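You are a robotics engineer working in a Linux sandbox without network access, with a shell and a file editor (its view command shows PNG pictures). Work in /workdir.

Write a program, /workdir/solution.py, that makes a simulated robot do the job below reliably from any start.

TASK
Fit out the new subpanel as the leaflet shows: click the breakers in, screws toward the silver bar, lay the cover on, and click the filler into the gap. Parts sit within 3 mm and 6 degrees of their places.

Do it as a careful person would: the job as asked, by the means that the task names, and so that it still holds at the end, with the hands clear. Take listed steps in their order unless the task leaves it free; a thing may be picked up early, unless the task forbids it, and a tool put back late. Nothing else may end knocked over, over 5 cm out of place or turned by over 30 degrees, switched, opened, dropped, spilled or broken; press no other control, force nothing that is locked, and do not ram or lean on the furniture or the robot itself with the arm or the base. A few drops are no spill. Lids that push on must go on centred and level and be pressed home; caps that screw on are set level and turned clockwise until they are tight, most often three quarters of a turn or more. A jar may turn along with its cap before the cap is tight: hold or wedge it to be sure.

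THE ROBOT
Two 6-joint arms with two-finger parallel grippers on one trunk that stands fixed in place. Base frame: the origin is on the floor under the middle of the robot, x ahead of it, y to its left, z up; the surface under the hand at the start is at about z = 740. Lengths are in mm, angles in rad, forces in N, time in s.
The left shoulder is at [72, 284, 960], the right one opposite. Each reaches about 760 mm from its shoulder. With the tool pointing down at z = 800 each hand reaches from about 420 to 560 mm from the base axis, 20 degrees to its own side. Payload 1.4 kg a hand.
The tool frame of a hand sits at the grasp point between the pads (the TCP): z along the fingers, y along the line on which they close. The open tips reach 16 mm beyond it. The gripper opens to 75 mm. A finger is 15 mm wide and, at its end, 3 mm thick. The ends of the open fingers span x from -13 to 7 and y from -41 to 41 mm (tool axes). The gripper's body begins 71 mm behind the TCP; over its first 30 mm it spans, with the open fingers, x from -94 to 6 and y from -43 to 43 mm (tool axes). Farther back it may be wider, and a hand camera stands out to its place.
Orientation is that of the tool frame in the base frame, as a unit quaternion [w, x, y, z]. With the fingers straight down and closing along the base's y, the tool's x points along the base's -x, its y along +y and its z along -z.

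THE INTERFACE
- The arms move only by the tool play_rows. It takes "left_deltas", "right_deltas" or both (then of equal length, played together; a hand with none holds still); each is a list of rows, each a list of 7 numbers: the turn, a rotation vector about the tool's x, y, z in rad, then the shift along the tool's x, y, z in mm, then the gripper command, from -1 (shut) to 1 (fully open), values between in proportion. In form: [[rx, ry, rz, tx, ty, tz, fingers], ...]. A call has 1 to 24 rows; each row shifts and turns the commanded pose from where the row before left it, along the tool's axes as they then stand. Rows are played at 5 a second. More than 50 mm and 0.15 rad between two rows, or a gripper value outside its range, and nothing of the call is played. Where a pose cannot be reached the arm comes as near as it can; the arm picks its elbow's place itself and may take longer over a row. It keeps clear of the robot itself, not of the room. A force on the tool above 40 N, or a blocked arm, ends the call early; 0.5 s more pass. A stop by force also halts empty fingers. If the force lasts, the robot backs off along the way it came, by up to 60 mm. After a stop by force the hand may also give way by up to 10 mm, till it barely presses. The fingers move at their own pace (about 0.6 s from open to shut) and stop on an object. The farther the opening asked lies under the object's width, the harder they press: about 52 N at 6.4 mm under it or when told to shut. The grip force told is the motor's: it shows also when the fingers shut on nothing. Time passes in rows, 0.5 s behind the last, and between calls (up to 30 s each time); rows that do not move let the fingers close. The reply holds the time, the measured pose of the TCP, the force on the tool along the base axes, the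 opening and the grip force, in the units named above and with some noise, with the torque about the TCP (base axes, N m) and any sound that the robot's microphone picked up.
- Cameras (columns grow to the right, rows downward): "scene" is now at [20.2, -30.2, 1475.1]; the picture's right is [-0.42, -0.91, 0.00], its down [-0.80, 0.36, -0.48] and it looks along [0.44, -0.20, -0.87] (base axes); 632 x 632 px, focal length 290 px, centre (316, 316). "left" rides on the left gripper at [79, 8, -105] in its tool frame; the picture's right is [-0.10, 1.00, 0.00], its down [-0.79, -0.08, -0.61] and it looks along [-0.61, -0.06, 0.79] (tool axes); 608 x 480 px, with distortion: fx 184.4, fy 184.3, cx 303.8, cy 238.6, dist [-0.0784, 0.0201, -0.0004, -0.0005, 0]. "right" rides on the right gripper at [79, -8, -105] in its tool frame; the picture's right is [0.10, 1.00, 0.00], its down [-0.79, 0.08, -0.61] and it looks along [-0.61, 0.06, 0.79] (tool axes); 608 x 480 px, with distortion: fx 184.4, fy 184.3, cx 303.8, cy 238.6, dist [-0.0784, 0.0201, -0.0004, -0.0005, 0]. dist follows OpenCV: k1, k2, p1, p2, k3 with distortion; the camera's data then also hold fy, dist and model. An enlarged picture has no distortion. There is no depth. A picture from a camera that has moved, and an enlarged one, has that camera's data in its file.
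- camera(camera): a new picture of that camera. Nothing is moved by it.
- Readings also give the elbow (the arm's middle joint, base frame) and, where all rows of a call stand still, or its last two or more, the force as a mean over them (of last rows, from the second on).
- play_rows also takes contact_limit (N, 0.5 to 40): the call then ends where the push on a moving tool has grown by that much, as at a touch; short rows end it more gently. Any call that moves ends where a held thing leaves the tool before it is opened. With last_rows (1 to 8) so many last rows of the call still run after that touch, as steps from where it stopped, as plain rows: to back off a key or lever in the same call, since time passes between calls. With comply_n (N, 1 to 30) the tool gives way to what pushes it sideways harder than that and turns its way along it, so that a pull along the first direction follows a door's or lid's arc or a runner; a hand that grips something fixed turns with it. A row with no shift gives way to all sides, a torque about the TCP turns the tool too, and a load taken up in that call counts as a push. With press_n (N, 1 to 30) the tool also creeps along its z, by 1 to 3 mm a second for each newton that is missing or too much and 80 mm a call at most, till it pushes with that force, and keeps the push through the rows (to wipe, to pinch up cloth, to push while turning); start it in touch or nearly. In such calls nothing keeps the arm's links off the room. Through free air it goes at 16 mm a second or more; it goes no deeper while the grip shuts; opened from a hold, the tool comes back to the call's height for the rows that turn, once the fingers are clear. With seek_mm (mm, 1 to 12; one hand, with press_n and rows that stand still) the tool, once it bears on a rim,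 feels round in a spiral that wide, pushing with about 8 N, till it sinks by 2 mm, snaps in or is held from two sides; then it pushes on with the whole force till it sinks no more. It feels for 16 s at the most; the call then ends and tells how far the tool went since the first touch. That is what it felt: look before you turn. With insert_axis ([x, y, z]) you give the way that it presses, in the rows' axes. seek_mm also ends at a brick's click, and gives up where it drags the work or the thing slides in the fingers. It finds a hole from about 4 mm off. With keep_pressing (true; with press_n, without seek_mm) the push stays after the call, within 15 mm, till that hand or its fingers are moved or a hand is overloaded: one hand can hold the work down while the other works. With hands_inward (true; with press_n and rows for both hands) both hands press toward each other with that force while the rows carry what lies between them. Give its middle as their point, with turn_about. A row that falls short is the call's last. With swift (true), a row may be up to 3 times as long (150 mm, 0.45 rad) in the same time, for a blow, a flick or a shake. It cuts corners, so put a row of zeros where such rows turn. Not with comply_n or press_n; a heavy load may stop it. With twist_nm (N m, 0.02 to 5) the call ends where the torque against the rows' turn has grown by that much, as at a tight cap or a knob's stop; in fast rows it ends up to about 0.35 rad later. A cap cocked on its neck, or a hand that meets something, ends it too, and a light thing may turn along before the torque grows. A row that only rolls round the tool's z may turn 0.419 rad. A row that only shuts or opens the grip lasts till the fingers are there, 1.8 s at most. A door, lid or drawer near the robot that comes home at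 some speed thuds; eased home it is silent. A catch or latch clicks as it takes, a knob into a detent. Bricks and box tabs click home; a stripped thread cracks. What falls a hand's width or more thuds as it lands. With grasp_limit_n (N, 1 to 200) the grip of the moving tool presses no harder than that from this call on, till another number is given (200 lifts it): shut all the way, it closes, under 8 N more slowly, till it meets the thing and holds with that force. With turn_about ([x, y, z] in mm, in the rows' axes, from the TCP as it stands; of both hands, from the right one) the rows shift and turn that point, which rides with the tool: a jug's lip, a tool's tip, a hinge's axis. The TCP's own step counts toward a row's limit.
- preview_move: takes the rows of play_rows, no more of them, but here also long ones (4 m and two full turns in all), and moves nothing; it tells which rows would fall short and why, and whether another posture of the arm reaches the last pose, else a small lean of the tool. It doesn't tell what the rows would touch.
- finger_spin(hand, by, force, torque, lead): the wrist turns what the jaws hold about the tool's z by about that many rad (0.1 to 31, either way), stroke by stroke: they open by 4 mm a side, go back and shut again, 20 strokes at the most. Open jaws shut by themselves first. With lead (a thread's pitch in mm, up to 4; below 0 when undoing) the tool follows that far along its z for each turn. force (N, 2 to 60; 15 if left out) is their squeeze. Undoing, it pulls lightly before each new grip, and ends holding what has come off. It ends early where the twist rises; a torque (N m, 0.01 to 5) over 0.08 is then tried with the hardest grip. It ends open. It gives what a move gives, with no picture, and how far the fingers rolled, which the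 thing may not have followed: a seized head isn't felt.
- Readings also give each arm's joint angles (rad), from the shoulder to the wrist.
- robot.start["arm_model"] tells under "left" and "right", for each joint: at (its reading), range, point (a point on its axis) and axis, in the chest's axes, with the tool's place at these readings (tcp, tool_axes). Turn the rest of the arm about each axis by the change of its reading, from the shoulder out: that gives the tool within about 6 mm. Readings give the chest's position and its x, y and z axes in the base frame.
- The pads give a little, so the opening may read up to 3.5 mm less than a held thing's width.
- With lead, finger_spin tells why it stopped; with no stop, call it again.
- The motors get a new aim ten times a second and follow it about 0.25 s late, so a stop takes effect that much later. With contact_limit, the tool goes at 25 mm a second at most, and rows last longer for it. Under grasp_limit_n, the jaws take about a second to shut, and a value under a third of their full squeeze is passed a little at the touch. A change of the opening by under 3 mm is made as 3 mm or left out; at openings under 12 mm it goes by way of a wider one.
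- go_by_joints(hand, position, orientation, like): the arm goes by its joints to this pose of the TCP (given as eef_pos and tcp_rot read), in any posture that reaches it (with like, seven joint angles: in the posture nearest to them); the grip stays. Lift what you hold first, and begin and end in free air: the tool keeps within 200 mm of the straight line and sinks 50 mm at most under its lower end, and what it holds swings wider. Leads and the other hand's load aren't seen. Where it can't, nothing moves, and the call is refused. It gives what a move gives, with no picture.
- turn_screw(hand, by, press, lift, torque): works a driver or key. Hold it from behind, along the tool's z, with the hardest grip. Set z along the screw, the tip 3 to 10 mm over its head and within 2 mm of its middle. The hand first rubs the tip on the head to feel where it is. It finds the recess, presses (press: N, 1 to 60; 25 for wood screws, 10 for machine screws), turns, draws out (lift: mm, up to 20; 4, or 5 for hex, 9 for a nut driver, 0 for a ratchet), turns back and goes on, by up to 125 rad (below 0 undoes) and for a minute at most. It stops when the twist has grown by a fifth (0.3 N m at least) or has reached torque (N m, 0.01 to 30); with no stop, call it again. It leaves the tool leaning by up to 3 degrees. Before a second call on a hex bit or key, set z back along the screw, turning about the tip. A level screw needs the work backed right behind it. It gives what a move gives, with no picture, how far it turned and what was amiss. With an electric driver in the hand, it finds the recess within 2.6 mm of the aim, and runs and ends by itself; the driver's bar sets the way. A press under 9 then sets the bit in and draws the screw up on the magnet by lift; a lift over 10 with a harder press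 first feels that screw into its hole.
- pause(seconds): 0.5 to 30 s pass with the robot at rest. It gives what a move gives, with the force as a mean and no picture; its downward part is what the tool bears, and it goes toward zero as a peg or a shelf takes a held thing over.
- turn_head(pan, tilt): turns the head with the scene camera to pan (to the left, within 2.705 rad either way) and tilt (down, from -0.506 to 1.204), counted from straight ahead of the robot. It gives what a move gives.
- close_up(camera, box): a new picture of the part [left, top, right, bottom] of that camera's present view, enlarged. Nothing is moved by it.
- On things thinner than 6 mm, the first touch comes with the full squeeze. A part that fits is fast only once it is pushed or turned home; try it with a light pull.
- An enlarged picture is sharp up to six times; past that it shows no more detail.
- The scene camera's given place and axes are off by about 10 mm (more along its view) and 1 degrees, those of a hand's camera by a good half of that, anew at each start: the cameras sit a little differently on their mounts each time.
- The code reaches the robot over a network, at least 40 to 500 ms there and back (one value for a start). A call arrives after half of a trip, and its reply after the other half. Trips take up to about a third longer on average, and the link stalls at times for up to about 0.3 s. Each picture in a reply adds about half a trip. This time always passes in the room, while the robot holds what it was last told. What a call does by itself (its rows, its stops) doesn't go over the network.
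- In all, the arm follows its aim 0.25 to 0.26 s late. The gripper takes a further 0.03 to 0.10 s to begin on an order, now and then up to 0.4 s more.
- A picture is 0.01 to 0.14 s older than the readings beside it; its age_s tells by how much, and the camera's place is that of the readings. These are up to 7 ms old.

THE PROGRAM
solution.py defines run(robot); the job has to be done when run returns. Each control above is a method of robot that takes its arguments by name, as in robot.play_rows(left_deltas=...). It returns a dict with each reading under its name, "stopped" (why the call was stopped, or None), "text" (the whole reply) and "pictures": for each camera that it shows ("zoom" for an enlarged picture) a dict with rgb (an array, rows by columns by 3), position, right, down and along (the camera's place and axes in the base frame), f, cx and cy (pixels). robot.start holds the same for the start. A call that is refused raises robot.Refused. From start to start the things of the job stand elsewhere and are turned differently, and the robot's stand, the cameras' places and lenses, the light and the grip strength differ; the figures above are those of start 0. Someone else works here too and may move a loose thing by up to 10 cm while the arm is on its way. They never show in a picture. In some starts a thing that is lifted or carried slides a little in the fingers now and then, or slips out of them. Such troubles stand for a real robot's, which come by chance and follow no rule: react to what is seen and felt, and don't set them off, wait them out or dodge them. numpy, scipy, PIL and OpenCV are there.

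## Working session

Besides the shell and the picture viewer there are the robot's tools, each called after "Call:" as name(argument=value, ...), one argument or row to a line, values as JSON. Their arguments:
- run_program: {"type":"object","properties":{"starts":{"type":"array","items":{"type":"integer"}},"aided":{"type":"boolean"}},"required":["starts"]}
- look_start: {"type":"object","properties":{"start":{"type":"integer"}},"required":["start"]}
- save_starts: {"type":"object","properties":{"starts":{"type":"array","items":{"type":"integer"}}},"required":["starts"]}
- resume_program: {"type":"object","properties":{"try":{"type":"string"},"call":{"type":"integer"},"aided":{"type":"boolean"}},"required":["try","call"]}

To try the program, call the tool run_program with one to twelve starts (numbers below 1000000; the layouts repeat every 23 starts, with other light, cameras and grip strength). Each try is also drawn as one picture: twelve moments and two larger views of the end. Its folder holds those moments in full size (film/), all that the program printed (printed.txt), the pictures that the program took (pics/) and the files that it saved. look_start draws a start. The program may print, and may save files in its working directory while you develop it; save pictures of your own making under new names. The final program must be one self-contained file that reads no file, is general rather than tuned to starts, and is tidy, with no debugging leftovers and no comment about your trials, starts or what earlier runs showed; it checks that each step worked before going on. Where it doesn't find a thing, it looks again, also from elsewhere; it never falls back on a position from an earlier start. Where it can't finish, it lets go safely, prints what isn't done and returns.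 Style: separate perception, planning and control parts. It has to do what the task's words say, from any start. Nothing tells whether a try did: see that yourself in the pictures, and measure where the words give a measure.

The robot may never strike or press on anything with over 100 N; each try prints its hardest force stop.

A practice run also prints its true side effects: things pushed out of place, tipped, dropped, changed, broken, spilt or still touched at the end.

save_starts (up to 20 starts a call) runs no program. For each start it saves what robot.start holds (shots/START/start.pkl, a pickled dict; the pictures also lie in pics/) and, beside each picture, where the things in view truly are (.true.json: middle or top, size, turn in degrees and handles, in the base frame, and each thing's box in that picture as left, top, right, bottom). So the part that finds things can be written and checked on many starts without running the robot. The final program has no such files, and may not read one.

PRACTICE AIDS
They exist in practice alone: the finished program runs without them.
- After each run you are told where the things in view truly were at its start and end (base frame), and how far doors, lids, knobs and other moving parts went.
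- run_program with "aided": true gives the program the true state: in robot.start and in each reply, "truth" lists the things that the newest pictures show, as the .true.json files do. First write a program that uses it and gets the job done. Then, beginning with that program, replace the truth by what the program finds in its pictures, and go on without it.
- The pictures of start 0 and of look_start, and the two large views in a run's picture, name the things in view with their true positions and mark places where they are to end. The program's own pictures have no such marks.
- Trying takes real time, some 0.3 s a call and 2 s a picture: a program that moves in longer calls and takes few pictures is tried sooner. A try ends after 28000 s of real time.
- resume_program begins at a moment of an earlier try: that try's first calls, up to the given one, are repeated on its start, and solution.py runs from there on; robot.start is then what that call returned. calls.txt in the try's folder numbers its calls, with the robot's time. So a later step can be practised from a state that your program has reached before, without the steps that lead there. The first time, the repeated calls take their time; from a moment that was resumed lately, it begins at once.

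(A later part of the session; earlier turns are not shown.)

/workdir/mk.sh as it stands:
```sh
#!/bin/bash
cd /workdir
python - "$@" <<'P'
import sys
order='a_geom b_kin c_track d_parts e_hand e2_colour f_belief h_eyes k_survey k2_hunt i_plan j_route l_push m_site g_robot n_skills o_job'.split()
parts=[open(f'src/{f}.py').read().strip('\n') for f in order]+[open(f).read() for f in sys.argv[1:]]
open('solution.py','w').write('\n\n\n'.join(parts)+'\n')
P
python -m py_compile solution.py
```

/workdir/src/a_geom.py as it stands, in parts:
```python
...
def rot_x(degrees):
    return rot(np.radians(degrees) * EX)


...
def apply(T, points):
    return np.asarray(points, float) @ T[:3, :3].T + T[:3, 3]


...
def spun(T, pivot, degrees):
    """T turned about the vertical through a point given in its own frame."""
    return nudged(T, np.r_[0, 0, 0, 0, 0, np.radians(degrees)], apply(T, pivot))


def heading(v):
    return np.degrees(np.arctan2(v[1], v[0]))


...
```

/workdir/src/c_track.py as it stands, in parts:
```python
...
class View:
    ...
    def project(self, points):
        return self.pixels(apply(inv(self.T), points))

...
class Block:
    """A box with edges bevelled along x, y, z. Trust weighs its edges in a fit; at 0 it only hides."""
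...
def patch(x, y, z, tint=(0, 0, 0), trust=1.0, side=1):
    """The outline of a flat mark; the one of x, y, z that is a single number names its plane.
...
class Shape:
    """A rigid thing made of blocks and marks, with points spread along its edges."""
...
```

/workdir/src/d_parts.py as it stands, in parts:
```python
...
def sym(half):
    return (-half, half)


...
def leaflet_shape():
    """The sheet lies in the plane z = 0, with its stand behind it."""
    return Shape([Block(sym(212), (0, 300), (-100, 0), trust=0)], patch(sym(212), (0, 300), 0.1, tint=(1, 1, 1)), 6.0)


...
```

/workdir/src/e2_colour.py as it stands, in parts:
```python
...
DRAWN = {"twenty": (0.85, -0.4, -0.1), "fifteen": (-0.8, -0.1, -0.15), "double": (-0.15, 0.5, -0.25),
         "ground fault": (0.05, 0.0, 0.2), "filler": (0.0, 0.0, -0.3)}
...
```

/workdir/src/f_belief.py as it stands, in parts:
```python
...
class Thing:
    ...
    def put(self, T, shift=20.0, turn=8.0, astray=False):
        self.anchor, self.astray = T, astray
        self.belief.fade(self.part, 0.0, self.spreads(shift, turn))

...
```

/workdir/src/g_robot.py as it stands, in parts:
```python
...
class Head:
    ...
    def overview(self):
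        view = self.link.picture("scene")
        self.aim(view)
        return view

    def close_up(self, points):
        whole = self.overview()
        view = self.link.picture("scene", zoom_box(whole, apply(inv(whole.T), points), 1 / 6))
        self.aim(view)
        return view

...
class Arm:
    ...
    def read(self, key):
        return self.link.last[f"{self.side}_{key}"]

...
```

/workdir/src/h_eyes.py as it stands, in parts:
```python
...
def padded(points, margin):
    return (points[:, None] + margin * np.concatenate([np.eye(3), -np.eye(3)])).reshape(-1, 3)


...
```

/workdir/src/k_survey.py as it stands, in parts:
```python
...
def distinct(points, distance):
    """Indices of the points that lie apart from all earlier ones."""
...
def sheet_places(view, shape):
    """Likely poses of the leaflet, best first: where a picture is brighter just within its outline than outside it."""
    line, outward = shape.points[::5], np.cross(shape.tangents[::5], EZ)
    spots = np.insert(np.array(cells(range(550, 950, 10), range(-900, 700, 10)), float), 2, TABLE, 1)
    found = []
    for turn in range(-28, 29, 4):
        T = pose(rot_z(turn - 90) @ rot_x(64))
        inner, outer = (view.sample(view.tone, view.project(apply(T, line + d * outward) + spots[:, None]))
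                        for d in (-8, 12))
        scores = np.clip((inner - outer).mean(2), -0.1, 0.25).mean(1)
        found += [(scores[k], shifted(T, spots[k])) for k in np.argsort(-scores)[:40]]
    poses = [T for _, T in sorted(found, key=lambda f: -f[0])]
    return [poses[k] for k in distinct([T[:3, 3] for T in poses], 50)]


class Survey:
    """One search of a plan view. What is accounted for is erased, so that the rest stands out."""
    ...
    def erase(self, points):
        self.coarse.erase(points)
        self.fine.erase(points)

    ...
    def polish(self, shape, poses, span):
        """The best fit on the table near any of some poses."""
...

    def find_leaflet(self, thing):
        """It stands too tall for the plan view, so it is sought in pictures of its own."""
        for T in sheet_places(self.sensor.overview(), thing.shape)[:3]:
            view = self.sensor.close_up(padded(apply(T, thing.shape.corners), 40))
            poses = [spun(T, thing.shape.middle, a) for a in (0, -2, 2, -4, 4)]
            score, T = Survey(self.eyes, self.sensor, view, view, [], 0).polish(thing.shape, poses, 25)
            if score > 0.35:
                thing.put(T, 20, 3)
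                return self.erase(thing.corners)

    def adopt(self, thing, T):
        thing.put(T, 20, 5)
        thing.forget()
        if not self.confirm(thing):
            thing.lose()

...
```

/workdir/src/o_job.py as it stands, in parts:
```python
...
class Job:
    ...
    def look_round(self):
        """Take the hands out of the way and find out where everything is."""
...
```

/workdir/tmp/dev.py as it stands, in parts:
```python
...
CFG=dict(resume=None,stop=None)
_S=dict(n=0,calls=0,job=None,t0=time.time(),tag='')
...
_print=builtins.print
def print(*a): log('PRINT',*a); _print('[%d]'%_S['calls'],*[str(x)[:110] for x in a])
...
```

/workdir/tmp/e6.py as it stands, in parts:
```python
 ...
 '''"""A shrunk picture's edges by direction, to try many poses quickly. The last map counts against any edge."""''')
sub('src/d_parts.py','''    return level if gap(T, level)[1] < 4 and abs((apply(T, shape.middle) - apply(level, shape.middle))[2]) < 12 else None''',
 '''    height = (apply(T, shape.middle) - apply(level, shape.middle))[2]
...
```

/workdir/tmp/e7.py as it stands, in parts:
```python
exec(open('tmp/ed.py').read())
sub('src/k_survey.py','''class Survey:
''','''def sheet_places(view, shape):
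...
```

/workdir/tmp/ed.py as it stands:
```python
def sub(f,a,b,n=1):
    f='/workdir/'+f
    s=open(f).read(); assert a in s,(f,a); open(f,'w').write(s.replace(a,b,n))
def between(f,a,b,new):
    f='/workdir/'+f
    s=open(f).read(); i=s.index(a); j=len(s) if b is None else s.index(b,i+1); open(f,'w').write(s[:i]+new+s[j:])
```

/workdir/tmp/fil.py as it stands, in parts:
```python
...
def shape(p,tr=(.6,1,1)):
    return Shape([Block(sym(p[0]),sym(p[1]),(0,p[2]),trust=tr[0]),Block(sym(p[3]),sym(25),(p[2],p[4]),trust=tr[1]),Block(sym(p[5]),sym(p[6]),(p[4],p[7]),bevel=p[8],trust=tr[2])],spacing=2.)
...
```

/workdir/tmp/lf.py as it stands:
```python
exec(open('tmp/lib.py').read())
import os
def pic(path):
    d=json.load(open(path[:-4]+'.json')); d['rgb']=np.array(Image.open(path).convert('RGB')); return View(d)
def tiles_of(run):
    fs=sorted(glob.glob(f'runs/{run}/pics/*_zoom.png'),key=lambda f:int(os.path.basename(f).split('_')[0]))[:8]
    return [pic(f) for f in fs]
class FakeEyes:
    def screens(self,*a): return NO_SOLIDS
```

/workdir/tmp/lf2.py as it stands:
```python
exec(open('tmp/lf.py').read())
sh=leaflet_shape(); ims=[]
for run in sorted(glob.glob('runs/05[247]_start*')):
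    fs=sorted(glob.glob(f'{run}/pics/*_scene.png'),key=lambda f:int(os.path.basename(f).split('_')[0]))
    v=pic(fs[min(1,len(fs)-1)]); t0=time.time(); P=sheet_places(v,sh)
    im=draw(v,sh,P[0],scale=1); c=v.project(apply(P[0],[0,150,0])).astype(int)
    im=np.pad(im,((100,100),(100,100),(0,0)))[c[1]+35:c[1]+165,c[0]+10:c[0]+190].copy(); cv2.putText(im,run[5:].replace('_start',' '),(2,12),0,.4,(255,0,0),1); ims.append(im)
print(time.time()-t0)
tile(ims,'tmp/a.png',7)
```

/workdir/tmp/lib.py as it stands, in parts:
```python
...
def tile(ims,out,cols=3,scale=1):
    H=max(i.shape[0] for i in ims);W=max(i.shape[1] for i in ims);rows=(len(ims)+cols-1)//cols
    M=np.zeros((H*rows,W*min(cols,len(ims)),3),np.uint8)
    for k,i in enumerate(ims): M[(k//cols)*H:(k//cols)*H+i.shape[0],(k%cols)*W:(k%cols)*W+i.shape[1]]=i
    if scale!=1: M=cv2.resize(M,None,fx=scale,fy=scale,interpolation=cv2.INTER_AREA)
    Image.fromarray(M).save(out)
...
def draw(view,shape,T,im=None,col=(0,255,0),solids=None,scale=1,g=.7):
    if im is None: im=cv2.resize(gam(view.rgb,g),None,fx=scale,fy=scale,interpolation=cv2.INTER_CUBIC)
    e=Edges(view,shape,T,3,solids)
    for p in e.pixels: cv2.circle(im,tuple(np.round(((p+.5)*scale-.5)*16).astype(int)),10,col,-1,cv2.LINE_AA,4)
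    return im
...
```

```bash
cd /workdir && cat src/l_push.py src/f_belief.py; sed -n 1,90p src/g_robot.py
```

```text
# ======================================================================================
# Planning: sliding a thing over the table with the shut fingers
# ======================================================================================

POSTURES = np.array([rot_z(swing) @ rot_y(elevation - 90) @ DOWN @ rot_z(roll)
                     for swing in (-22, 0, 22) for elevation in (20, 25, 31, 38, 46, 56, 70, 85)
                     for roll in (-90, -65, -35, 0, 35, 65, 90)])


class Face:
    """A place where a fingertip may bear on a thing: a side to push it by, or its top or a top edge to drag it by."""

    def __init__(self, point, normal, top, tip, drags=False):
        self.point, self.normal, self.top, self.tip, self.drags = point, normal, top, tip, drags
        self.on_top = normal[2] > 0.9
        self.standoff = 5 * EZ + 2 * normal * [1, 1, 0] if drags else 5 * normal
        angles = range(0, 360, 20) if self.on_top else (0, -20, 20, -40, 40) if drags else (0, -15, 15)
        self.directions = [rot_z(angle) @ (EX if self.on_top else -normal) for angle in angles]


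def faces_of(thing, blocks, bite, light):
    faces, T, radius = [], thing.T, np.linalg.norm((thing.corners - thing.middle)[:, :2], axis=1).max()
    free = lambda point, room: thing.shape.depth(apply(inv(T), point)) > room
    spread = lambda span: np.linspace(-span, span, 1 + 2 * int(np.ceil(np.sqrt(span) / 2))) if span > 0 else [0.0]
    for block in (b.moved(T) for b in blocks):
        up = int(np.abs(block.axes[2]).argmax())
        top, level = block.middle[2] + block.half[up], sorted({0, 1, 2} - {up})
        draggable = light and block.half[level].min() > 5
        for k, sign in itertools.product(level, (1, -1)):
            normal, along = sign * block.axes[:, k], 3 - k - up
            length = np.ptp(thing.corners @ normal)
            for s in spread(block.half[along] - 5):
                point = block.middle + normal * block.half[k] + block.axes[:, along] * s
                tip = TABLE + 3 if top - TABLE > 0.375 * length + 12 else max(TABLE + 3, top - bite)
                if free(np.r_[(point + 5 * normal)[:2], tip + 3], 2):
                    faces.append(Face(point, normal, top, tip))
                open_edge = all(free(np.r_[(point + d * normal)[:2], top + h], 3) for d, h in ((-2, 4), (10, -3)))
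                if draggable and open_edge and top - TABLE < length:
                    faces.append(Face(point, normal, top, top - 3, True))
        if draggable and top - TABLE < radius:
            for s in itertools.product(*(spread(h - 22) for h in block.half[level])):
                point = np.r_[(block.middle + block.axes[:, level] @ s)[:2], top]
                if free(point + 6 * EZ, 5.5):
                    faces.append(Face(point, EZ, np.inf, top, True))
    return faces


def sliding(thing, face, force, length, steps=8):
    """The motions of a thing, one step after the other, under a force that keeps its direction in the thing."""
    size = np.ptp(thing.shape.corners @ thing.T[:3, :3].T, axis=0)
    lever = (face.point - thing.middle) * [1, 1, 0]
    turn = np.cross(lever, force) / (0.4 * np.hypot(*size[:2])) ** 2 * (0.2 if face.drags else 1)
    scale = min(length / np.linalg.norm(force + np.cross(turn, lever)), 0.4 / (abs(turn[2]) + 1e-9)) / steps
    step = nudged(np.eye(4), np.r_[force, turn] * scale, thing.middle)
    return np.array(list(itertools.accumulate([step] * steps, np.matmul)))


def touching(arm, face):
    """Tool poses, one for each posture, that touch a face, and the cost of doing so away from the fingertips."""
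    R = rot_z(heading(face.point - arm.kin.base)) @ POSTURES
    fingers = hand_spheres(0)[:2 * len(FINGER)]
    centres, radii = fingers[:, :3] @ R.transpose(0, 2, 1), fingers[:, 3]
    height = face.tip - (centres[..., 2] - radii)[:, fingers[:, 2] > 5].min(1)
    below = centres[..., 2] + height[:, None] - 0.5 * radii < face.top
    ahead = np.where(below, radii - centres @ face.normal, -np.inf)
    first = ahead.argmax(1)
    contact = centres[np.arange(len(R)), first] - radii[first, None] * face.normal
    tools = np.tile(np.eye(4), (len(R), 1, 1))
    tools[:, :3, :3], tools[:, :2, 3], tools[:, 2, 3] = R, face.point[:2] - contact[:, :2], height
    if face.on_top:
        return tools, np.maximum(np.linalg.norm(R @ PAD - contact, axis=1) - 6, 0) / 7.5
    if face.drags:
        return tools, 0.5 * shortfall(R[:, :, 2] @ face.normal, 0.5, 0.8)
    overhang = np.maximum((R @ PAD - contact) @ face.normal, 0)
    return tools, np.where(overhang < 1.5 * (face.top - face.tip), overhang / 60, np.inf)


def stroke_for(arm, face, way, own, others):
    """The cost and poses of the best posture for a push along a way: above the start, at it, and onward."""
    tools, cost = touching(arm, face)
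    offsets = [face.standoff + h * EZ for h in (45, 22, 10, 0)] + [p - face.point for p in way]
    for offset in (offsets[0], offsets[3], offsets[-1]):
        _, reach, turn, _ = arm.solve(shifted(tools, offset))
        cost = cost + 0.3 * shortfall(reach, 2, 25) + 0.3 * shortfall(turn, 0.05, 0.25)
    spheres = np.concatenate([guarded(0), SIGHT_LINE])
    for k in np.argsort(cost)[:min(40, np.isfinite(cost).sum())]:
        poses = np.array([shifted(tools[k], offset) for offset in offsets])
        room = min(own.room(poses[:4], spheres).min(), others.room(poses, spheres, table=False).min() - 3)
        if room > 1.5 and others.clearance(*link_spheres(arm.solve(poses)[3])).min() > 10:
            return cost[k], [poses[0], *poses[3:]]
    return np.inf, None


def plan_push(arms, thing, faces, others, wish, length, top_grip):
    """The stroke that lowers wish(poses) the most: arm, face, tool poses and the thing's new pose, or None."""
    T, body = thing.T, filled(thing.shape)
    own = Obstacles([b.moved(T) for b in thing.shape.blocks])
    least_room = min(8, others.room(T[None], body, table=False)[0] - 0.5)
    pushes = [(face, sliding(thing, face, force, length * (1 + face.drags)))
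              for face in faces for force in face.directions
              if min(np.linalg.norm((face.point - arm.kin.base)[:2]) for arm in arms) < 770]
    gains = [(wish(T[None]) - wish(motions @ T)) * (top_grip if face.on_top else 1) for face, motions in pushes]
    best, plan = 0.5, None
    for k in np.argsort([-g.max() for g in gains]):
        face, motions = pushes[k]
        if gains[k].max() <= best:
            break
        free = np.cumprod(others.room(motions @ T, body, table=False) > least_room)
        last = int((gains[k] * free).argmax())
        gain = gains[k][last] * free[last]
        for arm in arms if gain > best else ():
            cost, tools = stroke_for(arm, face, [apply(M, face.point) for M in motions[:last + 1]], own, others)
            if gain / (1 + 0.5 * cost) > best:
                best, plan = gain / (1 + 0.5 * cost), (arm, face, tools, motions[last] @ T)
    return plan
# ======================================================================================
# Perception: what is believed about the places of things and the errors of the readings
# ======================================================================================

class Belief:
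    """One Gaussian over all unknowns; each owner keeps the indices of its own."""

    def __init__(self):
        self.mean, self.cov = np.zeros(0), np.zeros((0, 0))

    def add(self, spreads, mean=0.0):
        part = np.arange(len(spreads)) + len(self.mean)
        self.mean, self.cov = np.pad(self.mean, (0, len(part))), np.pad(self.cov, (0, len(part)))
        self.fade(part, 0.0, spreads)
        self.mean[part] = mean
        return part

    def fade(self, part, keep, spreads):
        """Keep only a share of what was known about some unknowns."""
        self.mean[part] *= keep
        self.cov[part] *= keep
        self.cov[:, part] *= keep
        self.cov[part, part] += (1 - keep ** 2) * np.square(spreads)

    def relation(self, sensor, thing, noise):
        """How the thing's pose as seen by the sensor depends on the unknowns, and its freedom."""
        H = np.zeros((6, len(self.mean)))
        H[:, sensor.part] = -sensor.errors(thing.middle)
        H[:, thing.part] = np.eye(6)
        return H, np.linalg.cholesky(H @ self.cov @ H.T + np.diag(np.square(noise))).T

    def absorb(self, H, spread, step, information):
        """Take in a fit that was made with the freedom that relation gave."""
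        gain = self.cov @ H.T @ np.linalg.inv(spread)
        self.mean += gain @ step
        self.cov -= gain @ (np.eye(6) - np.linalg.inv(information)) @ gain.T


class Thing:
    """Something that rests level on the table, or lies astray in any pose. Its place is unknown until it is put."""

    def __init__(self, belief, kind, shape):
        self.belief, self.kind, self.shape = belief, kind, shape
        self.part, self.anchor, self.lost_near, self.astray = belief.add(np.zeros(6)), None, None, False

    def spreads(self, shift, turn):
        return np.repeat([shift, np.radians(turn)], 3) * (1 if self.astray else np.array([1, 1, 0, 0, 0, 1]))

    def put(self, T, shift=20.0, turn=8.0, astray=False):
        self.anchor, self.astray = T, astray
        self.belief.fade(self.part, 0.0, self.spreads(shift, turn))

    def lose(self, near=None):
        self.anchor, self.lost_near = None, self.lost_near if near is None else near

    def loosen(self, shift, turn):
        self.belief.cov[self.part, self.part] += self.spreads(shift, turn) ** 2

    @property
    def T(self):
        return nudged(self.anchor, self.belief.mean[self.part], apply(self.anchor, self.shape.middle))

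    @property
    def middle(self):
        return apply(self.T, self.shape.middle)

    @property
    def corners(self):
        return apply(self.T, self.shape.corners)

    def forget(self):
        """Drop what was learnt by reconsider and examine."""

    def reconsider(self, view, fit, solids):
        """Change over to a look-alike pose if that suits the pictures better. Gives whether it did."""
        return False

    def examine(self, view, solids):
        """Learn from a picture what its outline does not tell."""


class Filler(Thing):
    """It is so small and dark that only a close view tells on which of its sides it lies."""

    def reconsider(self, view, fit, solids):
        if self.astray or np.linalg.norm(self.middle - view.T[:3, 3]) > 550:
            return False
        maps, best = EdgeMaps(view, 3), (fit.quality + 0.03, self.T)
        for R, turn in itertools.product(FILLER_RESTS, (-90, 90)):
            T = resting(self.shape, rot_z(heading(self.T[:3, 1]) + turn) @ R, self.middle)
            for _, start in maps.best_shifts(self.shape, [fit.T @ inv(self.T) @ T], 45, solids):
                quality = fit_shape(view, self.shape, start, freedom(5, (1, 1, 3)), (8, 4, 3), solids).quality
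                best = max(best, (quality, T), key=lambda entry: entry[0])
        if best[1][2, :3] @ self.T[2, :3] > 0.95:
            return False
        self.put(best[1], 6, 4)
        return True


def best_twin(view, shape, T, solids, level=True):
    """Of the turns that leave a breaker's body in place but not its nose, the one that fits best, and its score."""
    body, lowest = shape.blocks[0], lambda P: apply(P, shape.corners)[:, 2].min()
    turns = [rot_x(180)] + ([rot_y(90), rot_y(-90)] if body.half[0] > 20 else [])
    twins = [pose(R, body.middle - R @ body.middle) for R in turns]
    return max([(twin, fit_shape(view, shape, T @ twin, freedom(1, 1), (4, 3), solids).score) for twin in twins
                if not level or lowest(T @ twin) > lowest(T) - 3], key=lambda entry: entry[1], default=(None, 0.0))


class Breaker(Thing):
    """Its colours tell its kind. Its two ends look alike but for the toggle, which sits nearer to the screw."""

    def __init__(self, belief, kind, shape):
        super().__init__(belief, kind, shape)
        self.forget()

    def forget(self):
        self.sure_of_nose, self.sure_of_ends, self.misfits = 0.02, 0.0, dict.fromkeys(COLOURS, 0.0)

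    def reconsider(self, view, fit, solids):
        twin, score = best_twin(view, self.shape, fit.T, solids, not self.astray)
        self.sure_of_nose = min(self.sure_of_nose + fit.score - score, 0.4)
        if self.sure_of_nose >= 0:
            return False
        self.anchor = self.anchor @ twin
        self.forget()
        return True

    def examine(self, view, solids):
        self.sure_of_ends += read_toggle(view, self.shape, self.T, solids)[1]
        if self.sure_of_ends < 0:
            self.anchor, self.sure_of_ends = self.anchor @ HALF_TURN, -self.sure_of_ends
        if not self.astray:
            for kind, misfit in colour_misfits(view, self.shape, self.T, solids).items():
                self.misfits[kind] += misfit
# ======================================================================================
# Control: the link to the robot and its arms
# ======================================================================================

class Setback(Exception):
    """A step went otherwise than planned, so the table has to be looked over again."""


class Link:
    """Makes the calls, keeps the newest readings and counts the catches heard to take and to let go."""

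    def __init__(self, robot):
        self.robot, self.last, self.clicks = robot, dict(robot.start), 0

    def call(self, name, **arguments):
        try:
            reply = getattr(self.robot, name)(**arguments)
        except self.robot.Refused as refusal:
            raise Setback(f"{name} was refused: {refusal}") from None
        self.last.update(reply)
        heard = " ".join(line for line in reply["text"].splitlines() if line.startswith("heard"))
        self.clicks += heard.count("snap") - heard.count("pop")
        return reply

    def picture(self, camera, box=None):
        if box is None:
            return View(self.call("camera", camera=camera)["pictures"][camera])
        return View(self.call("close_up", camera=camera, box=[float(b) for b in box])["pictures"]["zoom"])


class Head:
    """The scene camera, whose true place is learnt along with the rest."""

    def __init__(self, link, belief):
        self.link, self.belief = link, belief
        self.part = belief.add(np.r_[10, 10, 14, np.radians([1, 1, 1])])

    def tiles(self):
        self.link.call("turn_head", pan=-0.15, tilt=0.95)
        return [self.link.picture("scene", [left, top, left + 170, top + 170])
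                for top in (178, 332) for left in (0, 154, 308, 462)]

    def overview(self):
        view = self.link.picture("scene")
        self.aim(view)
        return view

    def close_up(self, points):
        whole = self.overview()
        view = self.link.picture("scene", zoom_box(whole, apply(inv(whole.T), points), 1 / 6))
        self.aim(view)
        return view

    def aim(self, view):
        self.position = view.told[:3, 3]
        view.T = nudged(view.told, self.belief.mean[self.part], self.position)

    def errors(self, pivot):
        return transport(pivot - self.position)

    def screens(self, view, but):
        return NO_SOLIDS


class Arm:
    """One arm. Poses are true ones; the errors of its readings are learnt from its camera."""

    OFFSETS = np.radians([0.5, 0.5, 0.8, 2.2, 2.0, 2.0])
    SAG = np.radians([0, 0.5, 1.0, 4.0, 4.0, 0]) / 1000
    BASE = np.array([10.0, 8.0, 4.0])
    LOCAL = np.r_[2.5, 2.5, 2.5, np.radians([0.7, 0.7, 0.7])]
    SOFTNESS = np.array([3.5, 3.3, 2.2, 30, 28, 80]) * 1e-6

    def __init__(self, link, belief, side):
        self.link, self.belief, self.side = link, belief, side
        self.kin = Kinematics(link.last["arm_model"][side], np.array(link.last["chest position"]))
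        self.lens = View(link.last["pictures"][side])
        self.mount_told = self.mount = inv(self.reading()) @ self.lens.told
        self.part = belief.add(np.r_[self.OFFSETS, self.SAG, self.BASE, self.LOCAL],
                               np.r_[np.zeros(6), self.SAG, np.zeros(9)])
        self.last_seen = self.joints()
        self.opening, self.load, self.grasp, self.hold = OPEN, None, None, None

    def read(self, key):
        return self.link.last[f"{self.side}_{key}"]

    def reading(self):
        w, x, y, z = self.read("tcp_rot")
        return pose(Rotation.from_quat([x, y, z, w]).as_matrix(), self.read("eef_pos"))
```

```bash
cd /workdir && python - <<'E'
exec(open('tmp/ed.py').read())
sub('src/d_parts.py','''Shape([Block(sym(212), (0, 300), (-100, 0), trust=0)], patch(sym(212), (0, 300), 0.1, tint=(1, 1, 1)), 6.0)''','''Shape([Block(sym(213), (0, 305), (-100, 0), trust=0)], patch(sym(213), (0, 305), 0.1, tint=(1, 1, 1)), 6.0)''')
sub('src/k_survey.py','rot_x(64)','rot_x(60)')
E
cat tmp/ed.py; python tmp/lf2.py
```

```text
def sub(f,a,b,n=1):
    f='/workdir/'+f
    s=open(f).read(); assert a in s,(f,a); open(f,'w').write(s.replace(a,b,n))
def between(f,a,b,new):
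    f='/workdir/'+f
    s=open(f).read(); i=s.index(a); j=len(s) if b is None else s.index(b,i+1); open(f,'w').write(s[:i]+new+s[j:])
0.8846657276153564
```

View /workdir/tmp/a.png

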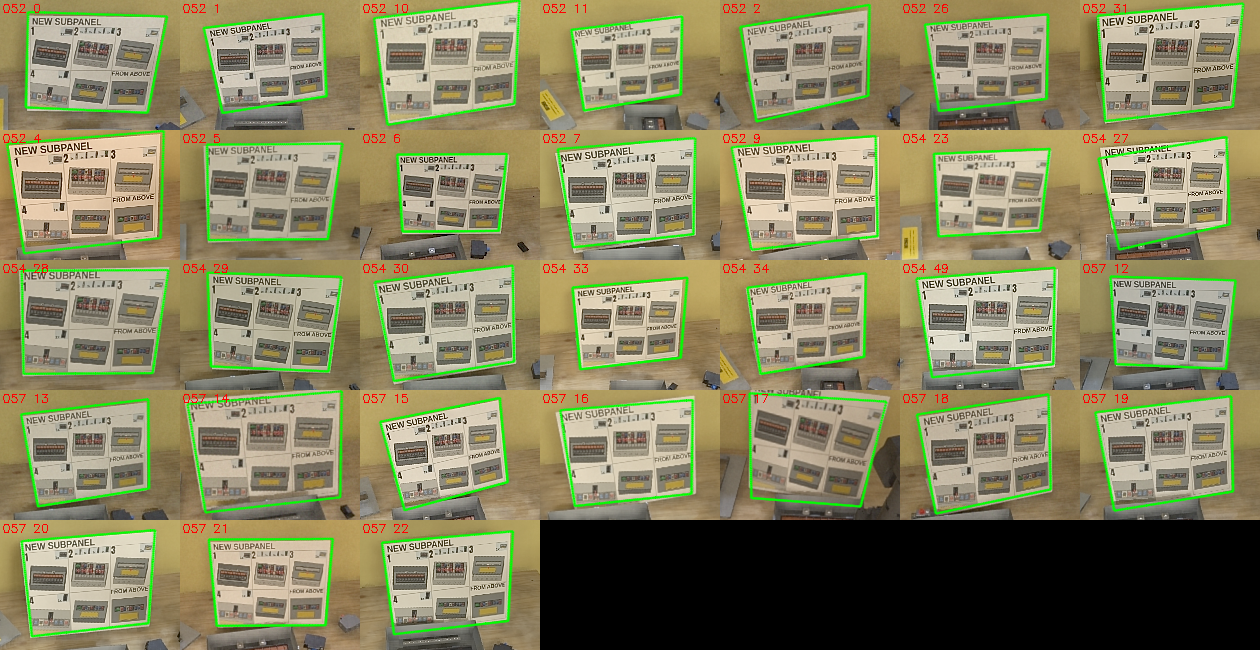

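```bash
cd /workdir && cat > tmp/lf5.py <<'E'
exec(open('tmp/lf.py').read())
sh=leaflet_shape(); ims=[]
for run in ['runs/057_start17','runs/054_start27','runs/057_start14','runs/057_start22']:
    fs=sorted(glob.glob(f'{run}/pics/*_scene.png'),key=lambda f:int(os.path.basename(f).split('_')[0]))
    v=pic(fs[min(1,len(fs)-1)]); P=sheet_places(v,sh); print(run,fs[1],v.f,v.T[:3,3]); 
    for T in P[:3]: print(T[:3,3],heading(T[:3,0]))
    im=draw(v,sh,P[0],scale=3); c=3*v.project(apply(P[0],[0,150,0])).astype(int)
    im=np.pad(im,((300,300),(300,300),(0,0)))[c[1]+50:c[1]+550,c[0]:c[0]+600].copy(); ims.append(im)
tile(ims,'tmp/a.png',2)
E
python tmp/lf5.py
```

```text
Traceback (most recent call last):
  File "/workdir/tmp/lf5.py", line 5, in <module>
    v=pic(fs[min(1,len(fs)-1)]); P=sheet_places(v,sh); print(run,fs[1],v.f,v.T[:3,3]);
                                                                 ~~^^^
IndexError: list index out of range
```

View /workdir/tmp/a.png

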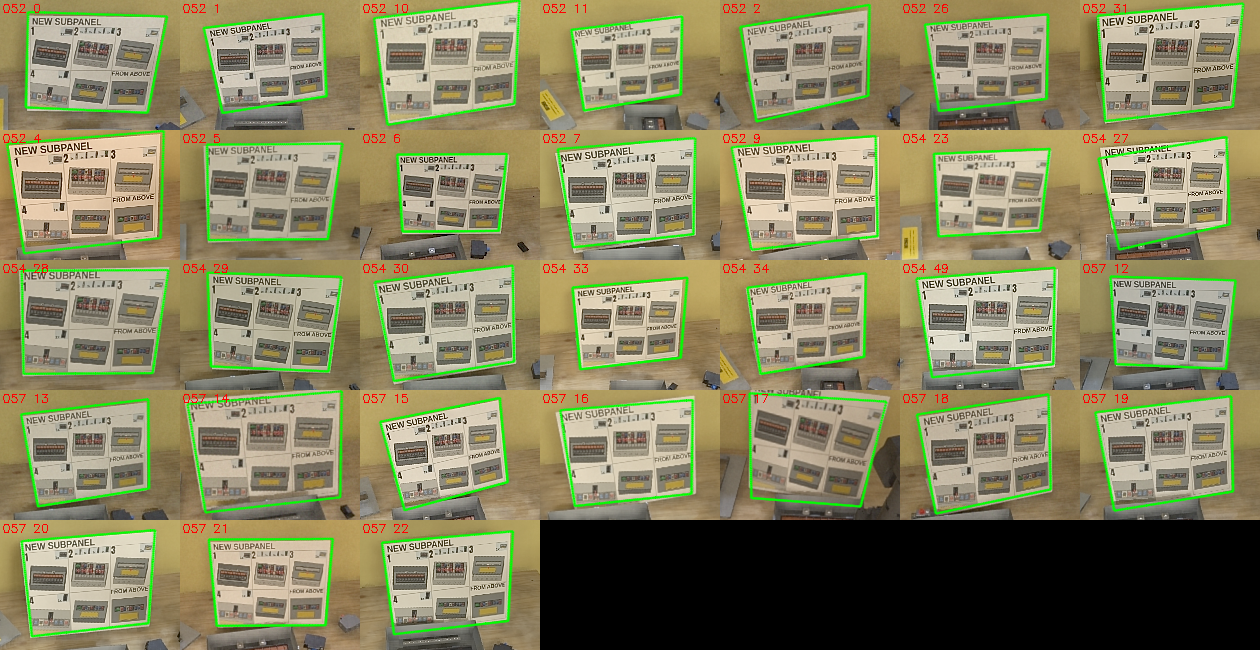

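```bash
cd /workdir && sed -i 's/print(run,fs\[1\],/print(run,len(fs),/' tmp/lf5.py && python tmp/lf5.py
```

```text
runs/057_start17 1 [244.2 244.2] [  15.1    6.2 1466.1]
[780. -20. 740.] -89.99999999999999
[840. -20. 740.] -98.00000000000001
[550.  40. 740.] -94.0
runs/054_start27 2 [266.3 266.3] [  34.7  -12.1 1484.1]
[ 660. -160.  740.] -82.0
[ 710. -130.  740.] -98.00000000000001
[590.  20. 740.] -94.0
runs/057_start14 2 [323.1 323.1] [  34.5  -12.3 1484.1]
[ 720. -130.  740.] -89.99999999999999
[680. -80. 740.] -106.0
[ 700. -180.  740.] -70.0
runs/057_start22 2 [269.8 269.8] [  34.7  -12.3 1484.2]
[ 670. -210.  740.] -89.99999999999999
[ 650. -260.  740.] -74.0
[670. -60. 740.] -94.0
```

View /workdir/tmp/a.png

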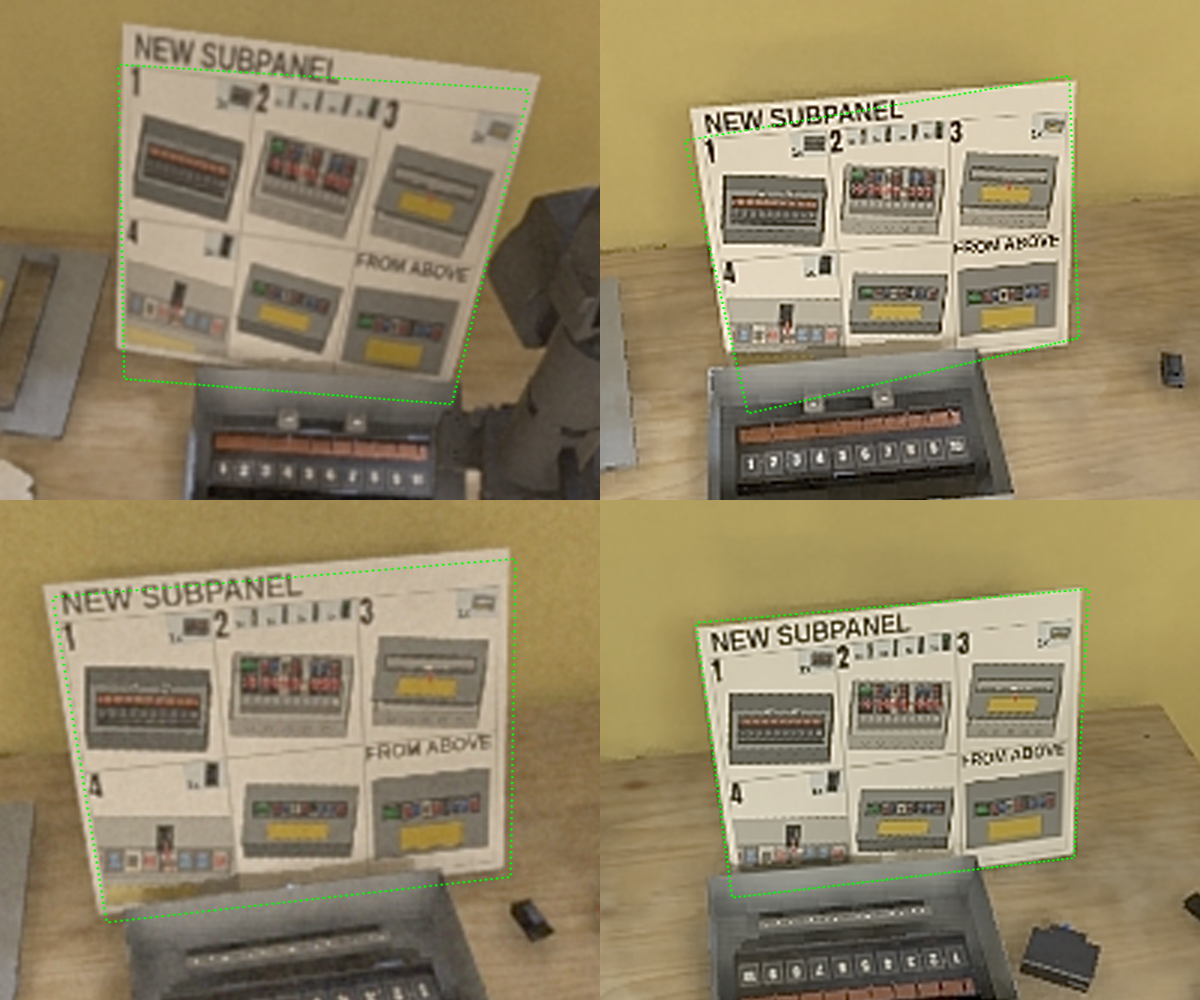

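```bash
cd /workdir && python - <<'E'
exec(open('tmp/ed.py').read())
between('src/k_survey.py','    def find_leaflet(self, thing):','    def adopt(self','''    def find_leaflet(self, thing):
        """It stands too tall for the plan view, so it is sought in pictures of its own."""
        best = (0.35, None)
        for T in sheet_places(self.sensor.overview(), thing.shape)[:5]:
            view = self.sensor.close_up(padded(apply(T, thing.shape.corners), 50))
            poses = [spun(T, thing.shape.middle, a) for a in range(-6, 7, 2)]
            fit = Survey(self.eyes, self.sensor, view, view, [], 0).polish(thing.shape, poses, 36)
            best = max(best, fit, key=lambda f: f[0])
            if best[0] > self.GOOD:
                break
        if best[1] is not None:
            thing.put(best[1], 20, 3)
            self.erase(thing.corners)

''')
sub('src/k_survey.py','distinct([T[:3, 3] for T in poses], 50)]','distinct([T[:3, 3] for T in poses], 35)]')
E
cat tmp/dev.py | head -120
```

```text
import pickle,time,os,sys,types,traceback,functools
np.set_printoptions(precision=1,suppress=True,linewidth=200)
CFG=dict(resume=None,stop=None)
_S=dict(n=0,calls=0,job=None,t0=time.time(),tag='')
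_F=[]
def log(*a):
    if not _F: _F.append(open('log.txt','w'))
    _print('[%d %.0f]'%(_S['calls'],_S['job'].link.last['time'] if _S['job'] else 0),*a,file=_F[0],flush=True)
import builtins
_print=builtins.print
def print(*a): log('PRINT',*a); _print('[%d]'%_S['calls'],*[str(x)[:110] for x in a])
_call=Link.call
def call(self,name,**k):
    r=_call(self,name,**k); _S['calls']+=1
    if name=='play_rows':
        side='left' if 'left_deltas' in k else 'right'
        heard=[l for l in r['text'].split('\n') if l.startswith('heard')]
        if (r['stopped'] and 'as much as' not in r['stopped']) or heard: log('   !',side,r['stopped'],heard,r[side+'_force'],r[side+'_finger_gap'])
    return r
Link.call=call
_bf=Eyes.best_fit
def best_fit(self,view,shape,T,spread,pivot,solids,slides=()):
    fit=_bf(self,view,shape,T,spread,pivot,solids,slides); _S['fit']=fit
    if view.width<1000:
        _S['n']+=1
        im=(255*(view.rgb/255.)**.7).astype(np.uint8).copy()
        for p in Edges(view,shape,fit.T,3,solids).pixels: cv2.circle(im,tuple(np.round(p*16).astype(int)),12,(0,255,0),-1,cv2.LINE_AA,4)
        cv2.putText(im,'#%d %s %.2f'%(_S['n'],_S['tag'],fit.score),(5,18),0,.6,(255,0,0),2)
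        cv2.imwrite('n%03d.jpg'%_S['n'],im[:,:,::-1],[1,80])
    _S['txt']='#%d sc %.2f least %.2f merit %.2f moved %s %.1fdeg'%(_S['n'],fit.score,fit.quality,fit.merit,twist_between(T,fit.T,pivot)[:3],gap(T,fit.T)[1])
    return fit
Eyes.best_fit=best_fit
_look=Eyes.look
def truth_of(thing,p):
    t=_S['job'].link.last.get('truth')
    if not t: return ''
    t=t['things'] if isinstance(t,dict) else t
    t=[x for x in t if 'centre' in x and (thing.kind.split()[0] in x['name'] if thing.kind!='panel' else x['name']=='new subpanel')]
    if not t: return ' T:unseen'
    x=min(t,key=lambda x:np.linalg.norm(np.array(x['centre'])-p)); d=np.array(x['centre'])-p
    return ' T:%s tilt%s'%(d[:2].round(),x['tilt']) if np.linalg.norm(d[:2])>14 else ''
def look(self,sensor,thing,view=None,least=0.4):
    _S['tag']=thing.kind; v=_look(self,sensor,thing,view,least); x=''
    if isinstance(thing,Breaker):
        x='sure %.1f %.2f'%(thing.sure_of_ends,thing.sure_of_nose)
        if v is not None and isinstance(sensor,Arm):
            m=colour_misfits(v,thing.shape,thing.T,self.screens(sensor,v,thing)); x+=' col '+' '.join('%s%.1f'%(k[0],m[k]) for k in m)
    log('    look',getattr(sensor,'side','head'),thing.kind,_S['txt'],x,truth_of(thing,thing.middle) if isinstance(sensor,Arm) else '','' if v is not None else 'FAILED'); return v
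Eyes.look=look
_lih=Eyes.look_in_hand
def lih(self,arm,view=None,doubt=1.0):
    _S['tag']='hand '+arm.load.kind; v=_lih(self,arm,view,doubt); D=inv(arm.grasp.T)@inv(arm.hold)
    log('    inhand',_S['txt'],'off nominal',D[:3,3],np.degrees(rotvec(D[:3,:3])),'' if v is not None else 'FAILED'); return v
Eyes.look_in_hand=lih
def desc(g):
    if abs(g.T[0,1])>.9 and g.width>20: return 'W%s/%d'%(g.T[1:3,2].round(1),g.area)
    d=g.T[:3,2]; return ('N%+.0f'%np.degrees(np.arctan2(-d[0]-d[1],-d[2])) if g.width<51 else 'H')+'/%d'%g.area
def wrap_(cls,name,before=None,after=None):
    f=getattr(cls,name)
    def g(self,*a,**k):
        if before: before(self,*a,**k)
        r=f(self,*a,**k)
        if after: after(self,r,*a,**k)
        return r
    setattr(cls,name,g)
wrap_(Hands,'pick',lambda s,a,p,g:log('  pick',a.side,p.kind,desc(g),p.middle))
wrap_(Hands,'let_down',lambda s,a,P:(_S.pop('seat',0),None)[1] or log('  set_down',a.side,apply(P,a.load.shape.middle),P[2,:3]))
wrap_(Hands,'push',lambda s,t,a,dr,tools,e:log('  drag' if dr else '  push',a.side,t.kind,t.middle,'->',apply(e,t.shape.middle),'at',apply(inv(t.T),apply(tools[1],PAD))),lambda s,r,t,*a:log('  pushed to',t.middle,'%.0f'%heading(t.T[:3,0])))
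wrap_(Hands,'install',lambda s,a,seat,*r:(_S.update(seat=seat),log('  install',a.side,a.load.kind,desc(a.grasp))))
def rel(a): 
    D=inv(_S['job'].site.panel.T@_S['seat'])@a.pose()@a.hold; return '%s %s'%(D[:3,3],np.degrees(rotvec(D[:3,:3])))
wrap_(Hands,'sight',None,lambda s,r,a,seat:log('    rel',rel(a)))
wrap_(Hands,'lower_into',None,lambda s,r,a,*x:log('    lowered',rel(a),'F',a.read('force')))
wrap_(Hands,'press_home',None,lambda s,r,a,*x:log('    pressed',s.link.clicks,rel(a) if a.load else '','F',a.read('force')))
wrap_(Hands,'press_again',lambda s,a,g,seat:log('  press_again',a.side,desc(g),seat[:3,3]))
wrap_(Arm,'feel_down',None,lambda s,r,*a:log('    feel left %.1f'%r,s.read('force')))
wrap_(Arm,'bear',None,lambda s,r,f:log('      bear %.1f'%f,s.read('force'),s.read('wrist_torque'),rel(s) if s.load is not None and 'seat' in _S else ''))
wrap_(Job,'look_near',lambda s,p:log('  look_near',p))
wrap_(Arm,'set_opening',None,lambda s,r,o:log('    opening %.0f ->'%o,s.read('finger_gap'),s.read('force')))
wrap_(Job,'look_for_fallen',lambda s,t,p:(_S.update(hunted=t),log('  look_for_fallen',t.kind,t.lost_near)))
_finds=Hunt.finds
def finds(self,seats):
    t0=time.time(); job=_S['job']; r=_finds(self,seats); _S['n']+=1; kind=_S['hunted'].kind
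    t=job.link.last.get('truth') or []; t=t['things'] if isinstance(t,dict) else t; t=[x for x in t if 'centre' in x and kind.split()[0] in x['name']]
    v=self.change.view
    pickle.dump(dict(rgb=self.view.rgb,f=self.view.f,centre=self.view.centre,cam=self.view.T,kind=kind,solids=self.solids,spot=self.spot,truth=t,seats=seats,map=(self.change.map*127).astype(np.int8),plan=(v.f,v.centre,v.T),
        blocks=[(b.low,b.high,x.T@b.frame) for x in job.site.placed() for b in x.shape.blocks],found=r),open('h%03d.pkl'%_S['n'],'wb'))
    im=(255*(self.view.rgb/255.)**.7).astype(np.uint8).copy()
    for fs,c in zip(r,((0,255,0),)):
        for p in Edges(self.view,self.shape,fs[1],3,self.solids).pixels: cv2.circle(im,tuple(np.round(p*16).astype(int)),12,c,-1,cv2.LINE_AA,4)
    cv2.imwrite('n%03d.jpg'%_S['n'],im[:,:,::-1],[1,80])
    t=min(t,key=lambda x:np.linalg.norm(np.array(x['centre'])-self.spot),default=None)
    log('    hunt #%d %.0fs'%(_S['n'],time.time()-t0),self.spot[:2].round(),t and 'T:%s t%.0f'%(np.round(t['centre']),t['tilt']),*['| %.2f %s t%.0f'%(w,apply(T,self.shape.middle).round(),np.degrees(np.arccos(T[2,2]))) for w,T in r[:3]]); return r
Hunt.finds=finds
wrap_(Eyes,'choose',lambda s,a,t,f:_S.update(tag='choose'),lambda s,r,a,t,f:log('    choose',r is not None,t.middle,'t%.0f'%np.degrees(np.arccos(min(t.T[2,2],1))),t.astray))
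_follow=Arm.follow
def follow(self,poses,step=40.,turn=7.,**k):
    r=_follow(self,poses,step,turn,**k)
    if len(poses) and step>=40:
        d,a=gap(self.pose(),poses[-1])
        if d>8 or a>3: log('    path end error %.1f mm %.1f deg'%(d,a),self.side,poses[0][:3,3],poses[-1][:3,3],self.pose()[:3,3],len(poses),self.joints().round(2).tolist(),[l for l in self.link.last['text'].split('\n') if not l.startswith(('left','right','chest','head','time'))])
    return r
Arm.follow=follow
_cm=calibrate_mount
def calibrate_mount(arm):
    r=_cm(arm); log('  mount',arm.side,r,(arm.mount-arm.mount_told)[:3,3],'%.1f'%gap(arm.mount,arm.mount_told)[1]); return r
def _module():
    m=types.ModuleType('sol'); m.__dict__.update(globals()); sys.modules['sol']=m
    for c in list(globals().values()):
        if isinstance(c,type) and c.__module__==__name__: c.__module__='sol'
def save(job,name):
    _module(); r=job.link.robot; job.link.robot=None; [os.remove(f) for f in os.listdir('.') if f.startswith('ck_secure')]; job.link.last.pop('pictures',None)
    pickle.dump((job,_S['calls']),open(name,'wb')); job.link.robot=r
class Stop(Exception): pass
_att=Job.attempt
def attempt(self,step,*a):
    name=step.__name__+''.join('%g'%x for x in a if np.isscalar(x))
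    if self.slots and name in ('prepare','make_panel_handy','choose_order'): return True
    log('STEP',name,'real %.0f'%(time.time()-_S['t0'])); save(self,'ck_%s.pkl'%name)
    if name==CFG['stop']: raise Stop
```

```bash
cd /workdir && sed -n 120,200p tmp/dev.py; cat > tmp/cfg_leaf.py <<'E'
_pol=Survey.polish
def pol(self,shape,poses,span):
    r=_pol(self,shape,poses,span)
    if shape is _S['job'].site.leaflet.shape: _print('   cand',poses[0][:2,3],'->',r[1][:2,3],'%.0f'%heading(r[1][:3,0]),'%.2f'%r[0])
    return r
Survey.polish=pol
_ds=drawn_slots
def drawn_slots(view,sheet):
    c=list(_ds(view,sheet)); m=np.linalg.norm(np.array(c)[:,None]-[*DRAWN.values()],axis=2); s=np.sort(m,1)
    _print('   read worst %.2f margin %.2f'%(s[:,0].max(),(s[:,1]-s[:,0]).min()),_S['txt'][:30]); return c
def main(job):
    def stop(survey): raise Stop
    job.search=stop
    try: job.look_round()
    except Setback as s: _print('SETBACK',s)
    except Stop: pass
    _print(''.join(k[0] for k in job.site.plan.values()),job.site.gap_slot)
CFG['main']=main
E
./mk.sh tmp/dev.py tmp/cfg_leaf.py
```

```text
    if name==CFG['stop']: raise Stop
    return _att(self,step,*a)
Job.attempt=attempt
wrap_(Job,'look_round',None,lambda s,r:log('  survey',[(t.kind[:3],t.middle[:2].round().astype(int).tolist()) for t in s.site.placed()]))
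def run(robot):
    if CFG.get('main'): _S['job']=job=Job(robot); return CFG['main'](job)
    if isinstance(CFG['resume'],list):
        when=lambda p:[float(l.split()[1][:-1]) for l in open('/workdir/runs/'+p.split('/')[0]+'/log.txt') if 'STEP '+p.split('ck_')[1][:-4]+' ' in l][-1]
        CFG['resume']=min(CFG['resume'],key=lambda p:abs(when(p)-robot.start['time']))
    if CFG['resume']:
        _module(); job,_S['calls']=pickle.load(open('/workdir/runs/'+CFG['resume'],'rb')); job.link.robot=robot; job.link.last.update(robot.start); job.site.routers.clear()
    else: job=Job(robot)
    _S['job']=job
    try: job.run(); print('FINISHED real %.0f'%(time.time()-_S['t0']))
    except Stop: log('stopped')
    except Exception: log(traceback.format_exc()); _print(traceback.format_exc()[-500:]); save(job,'ck_fail.pkl')
```

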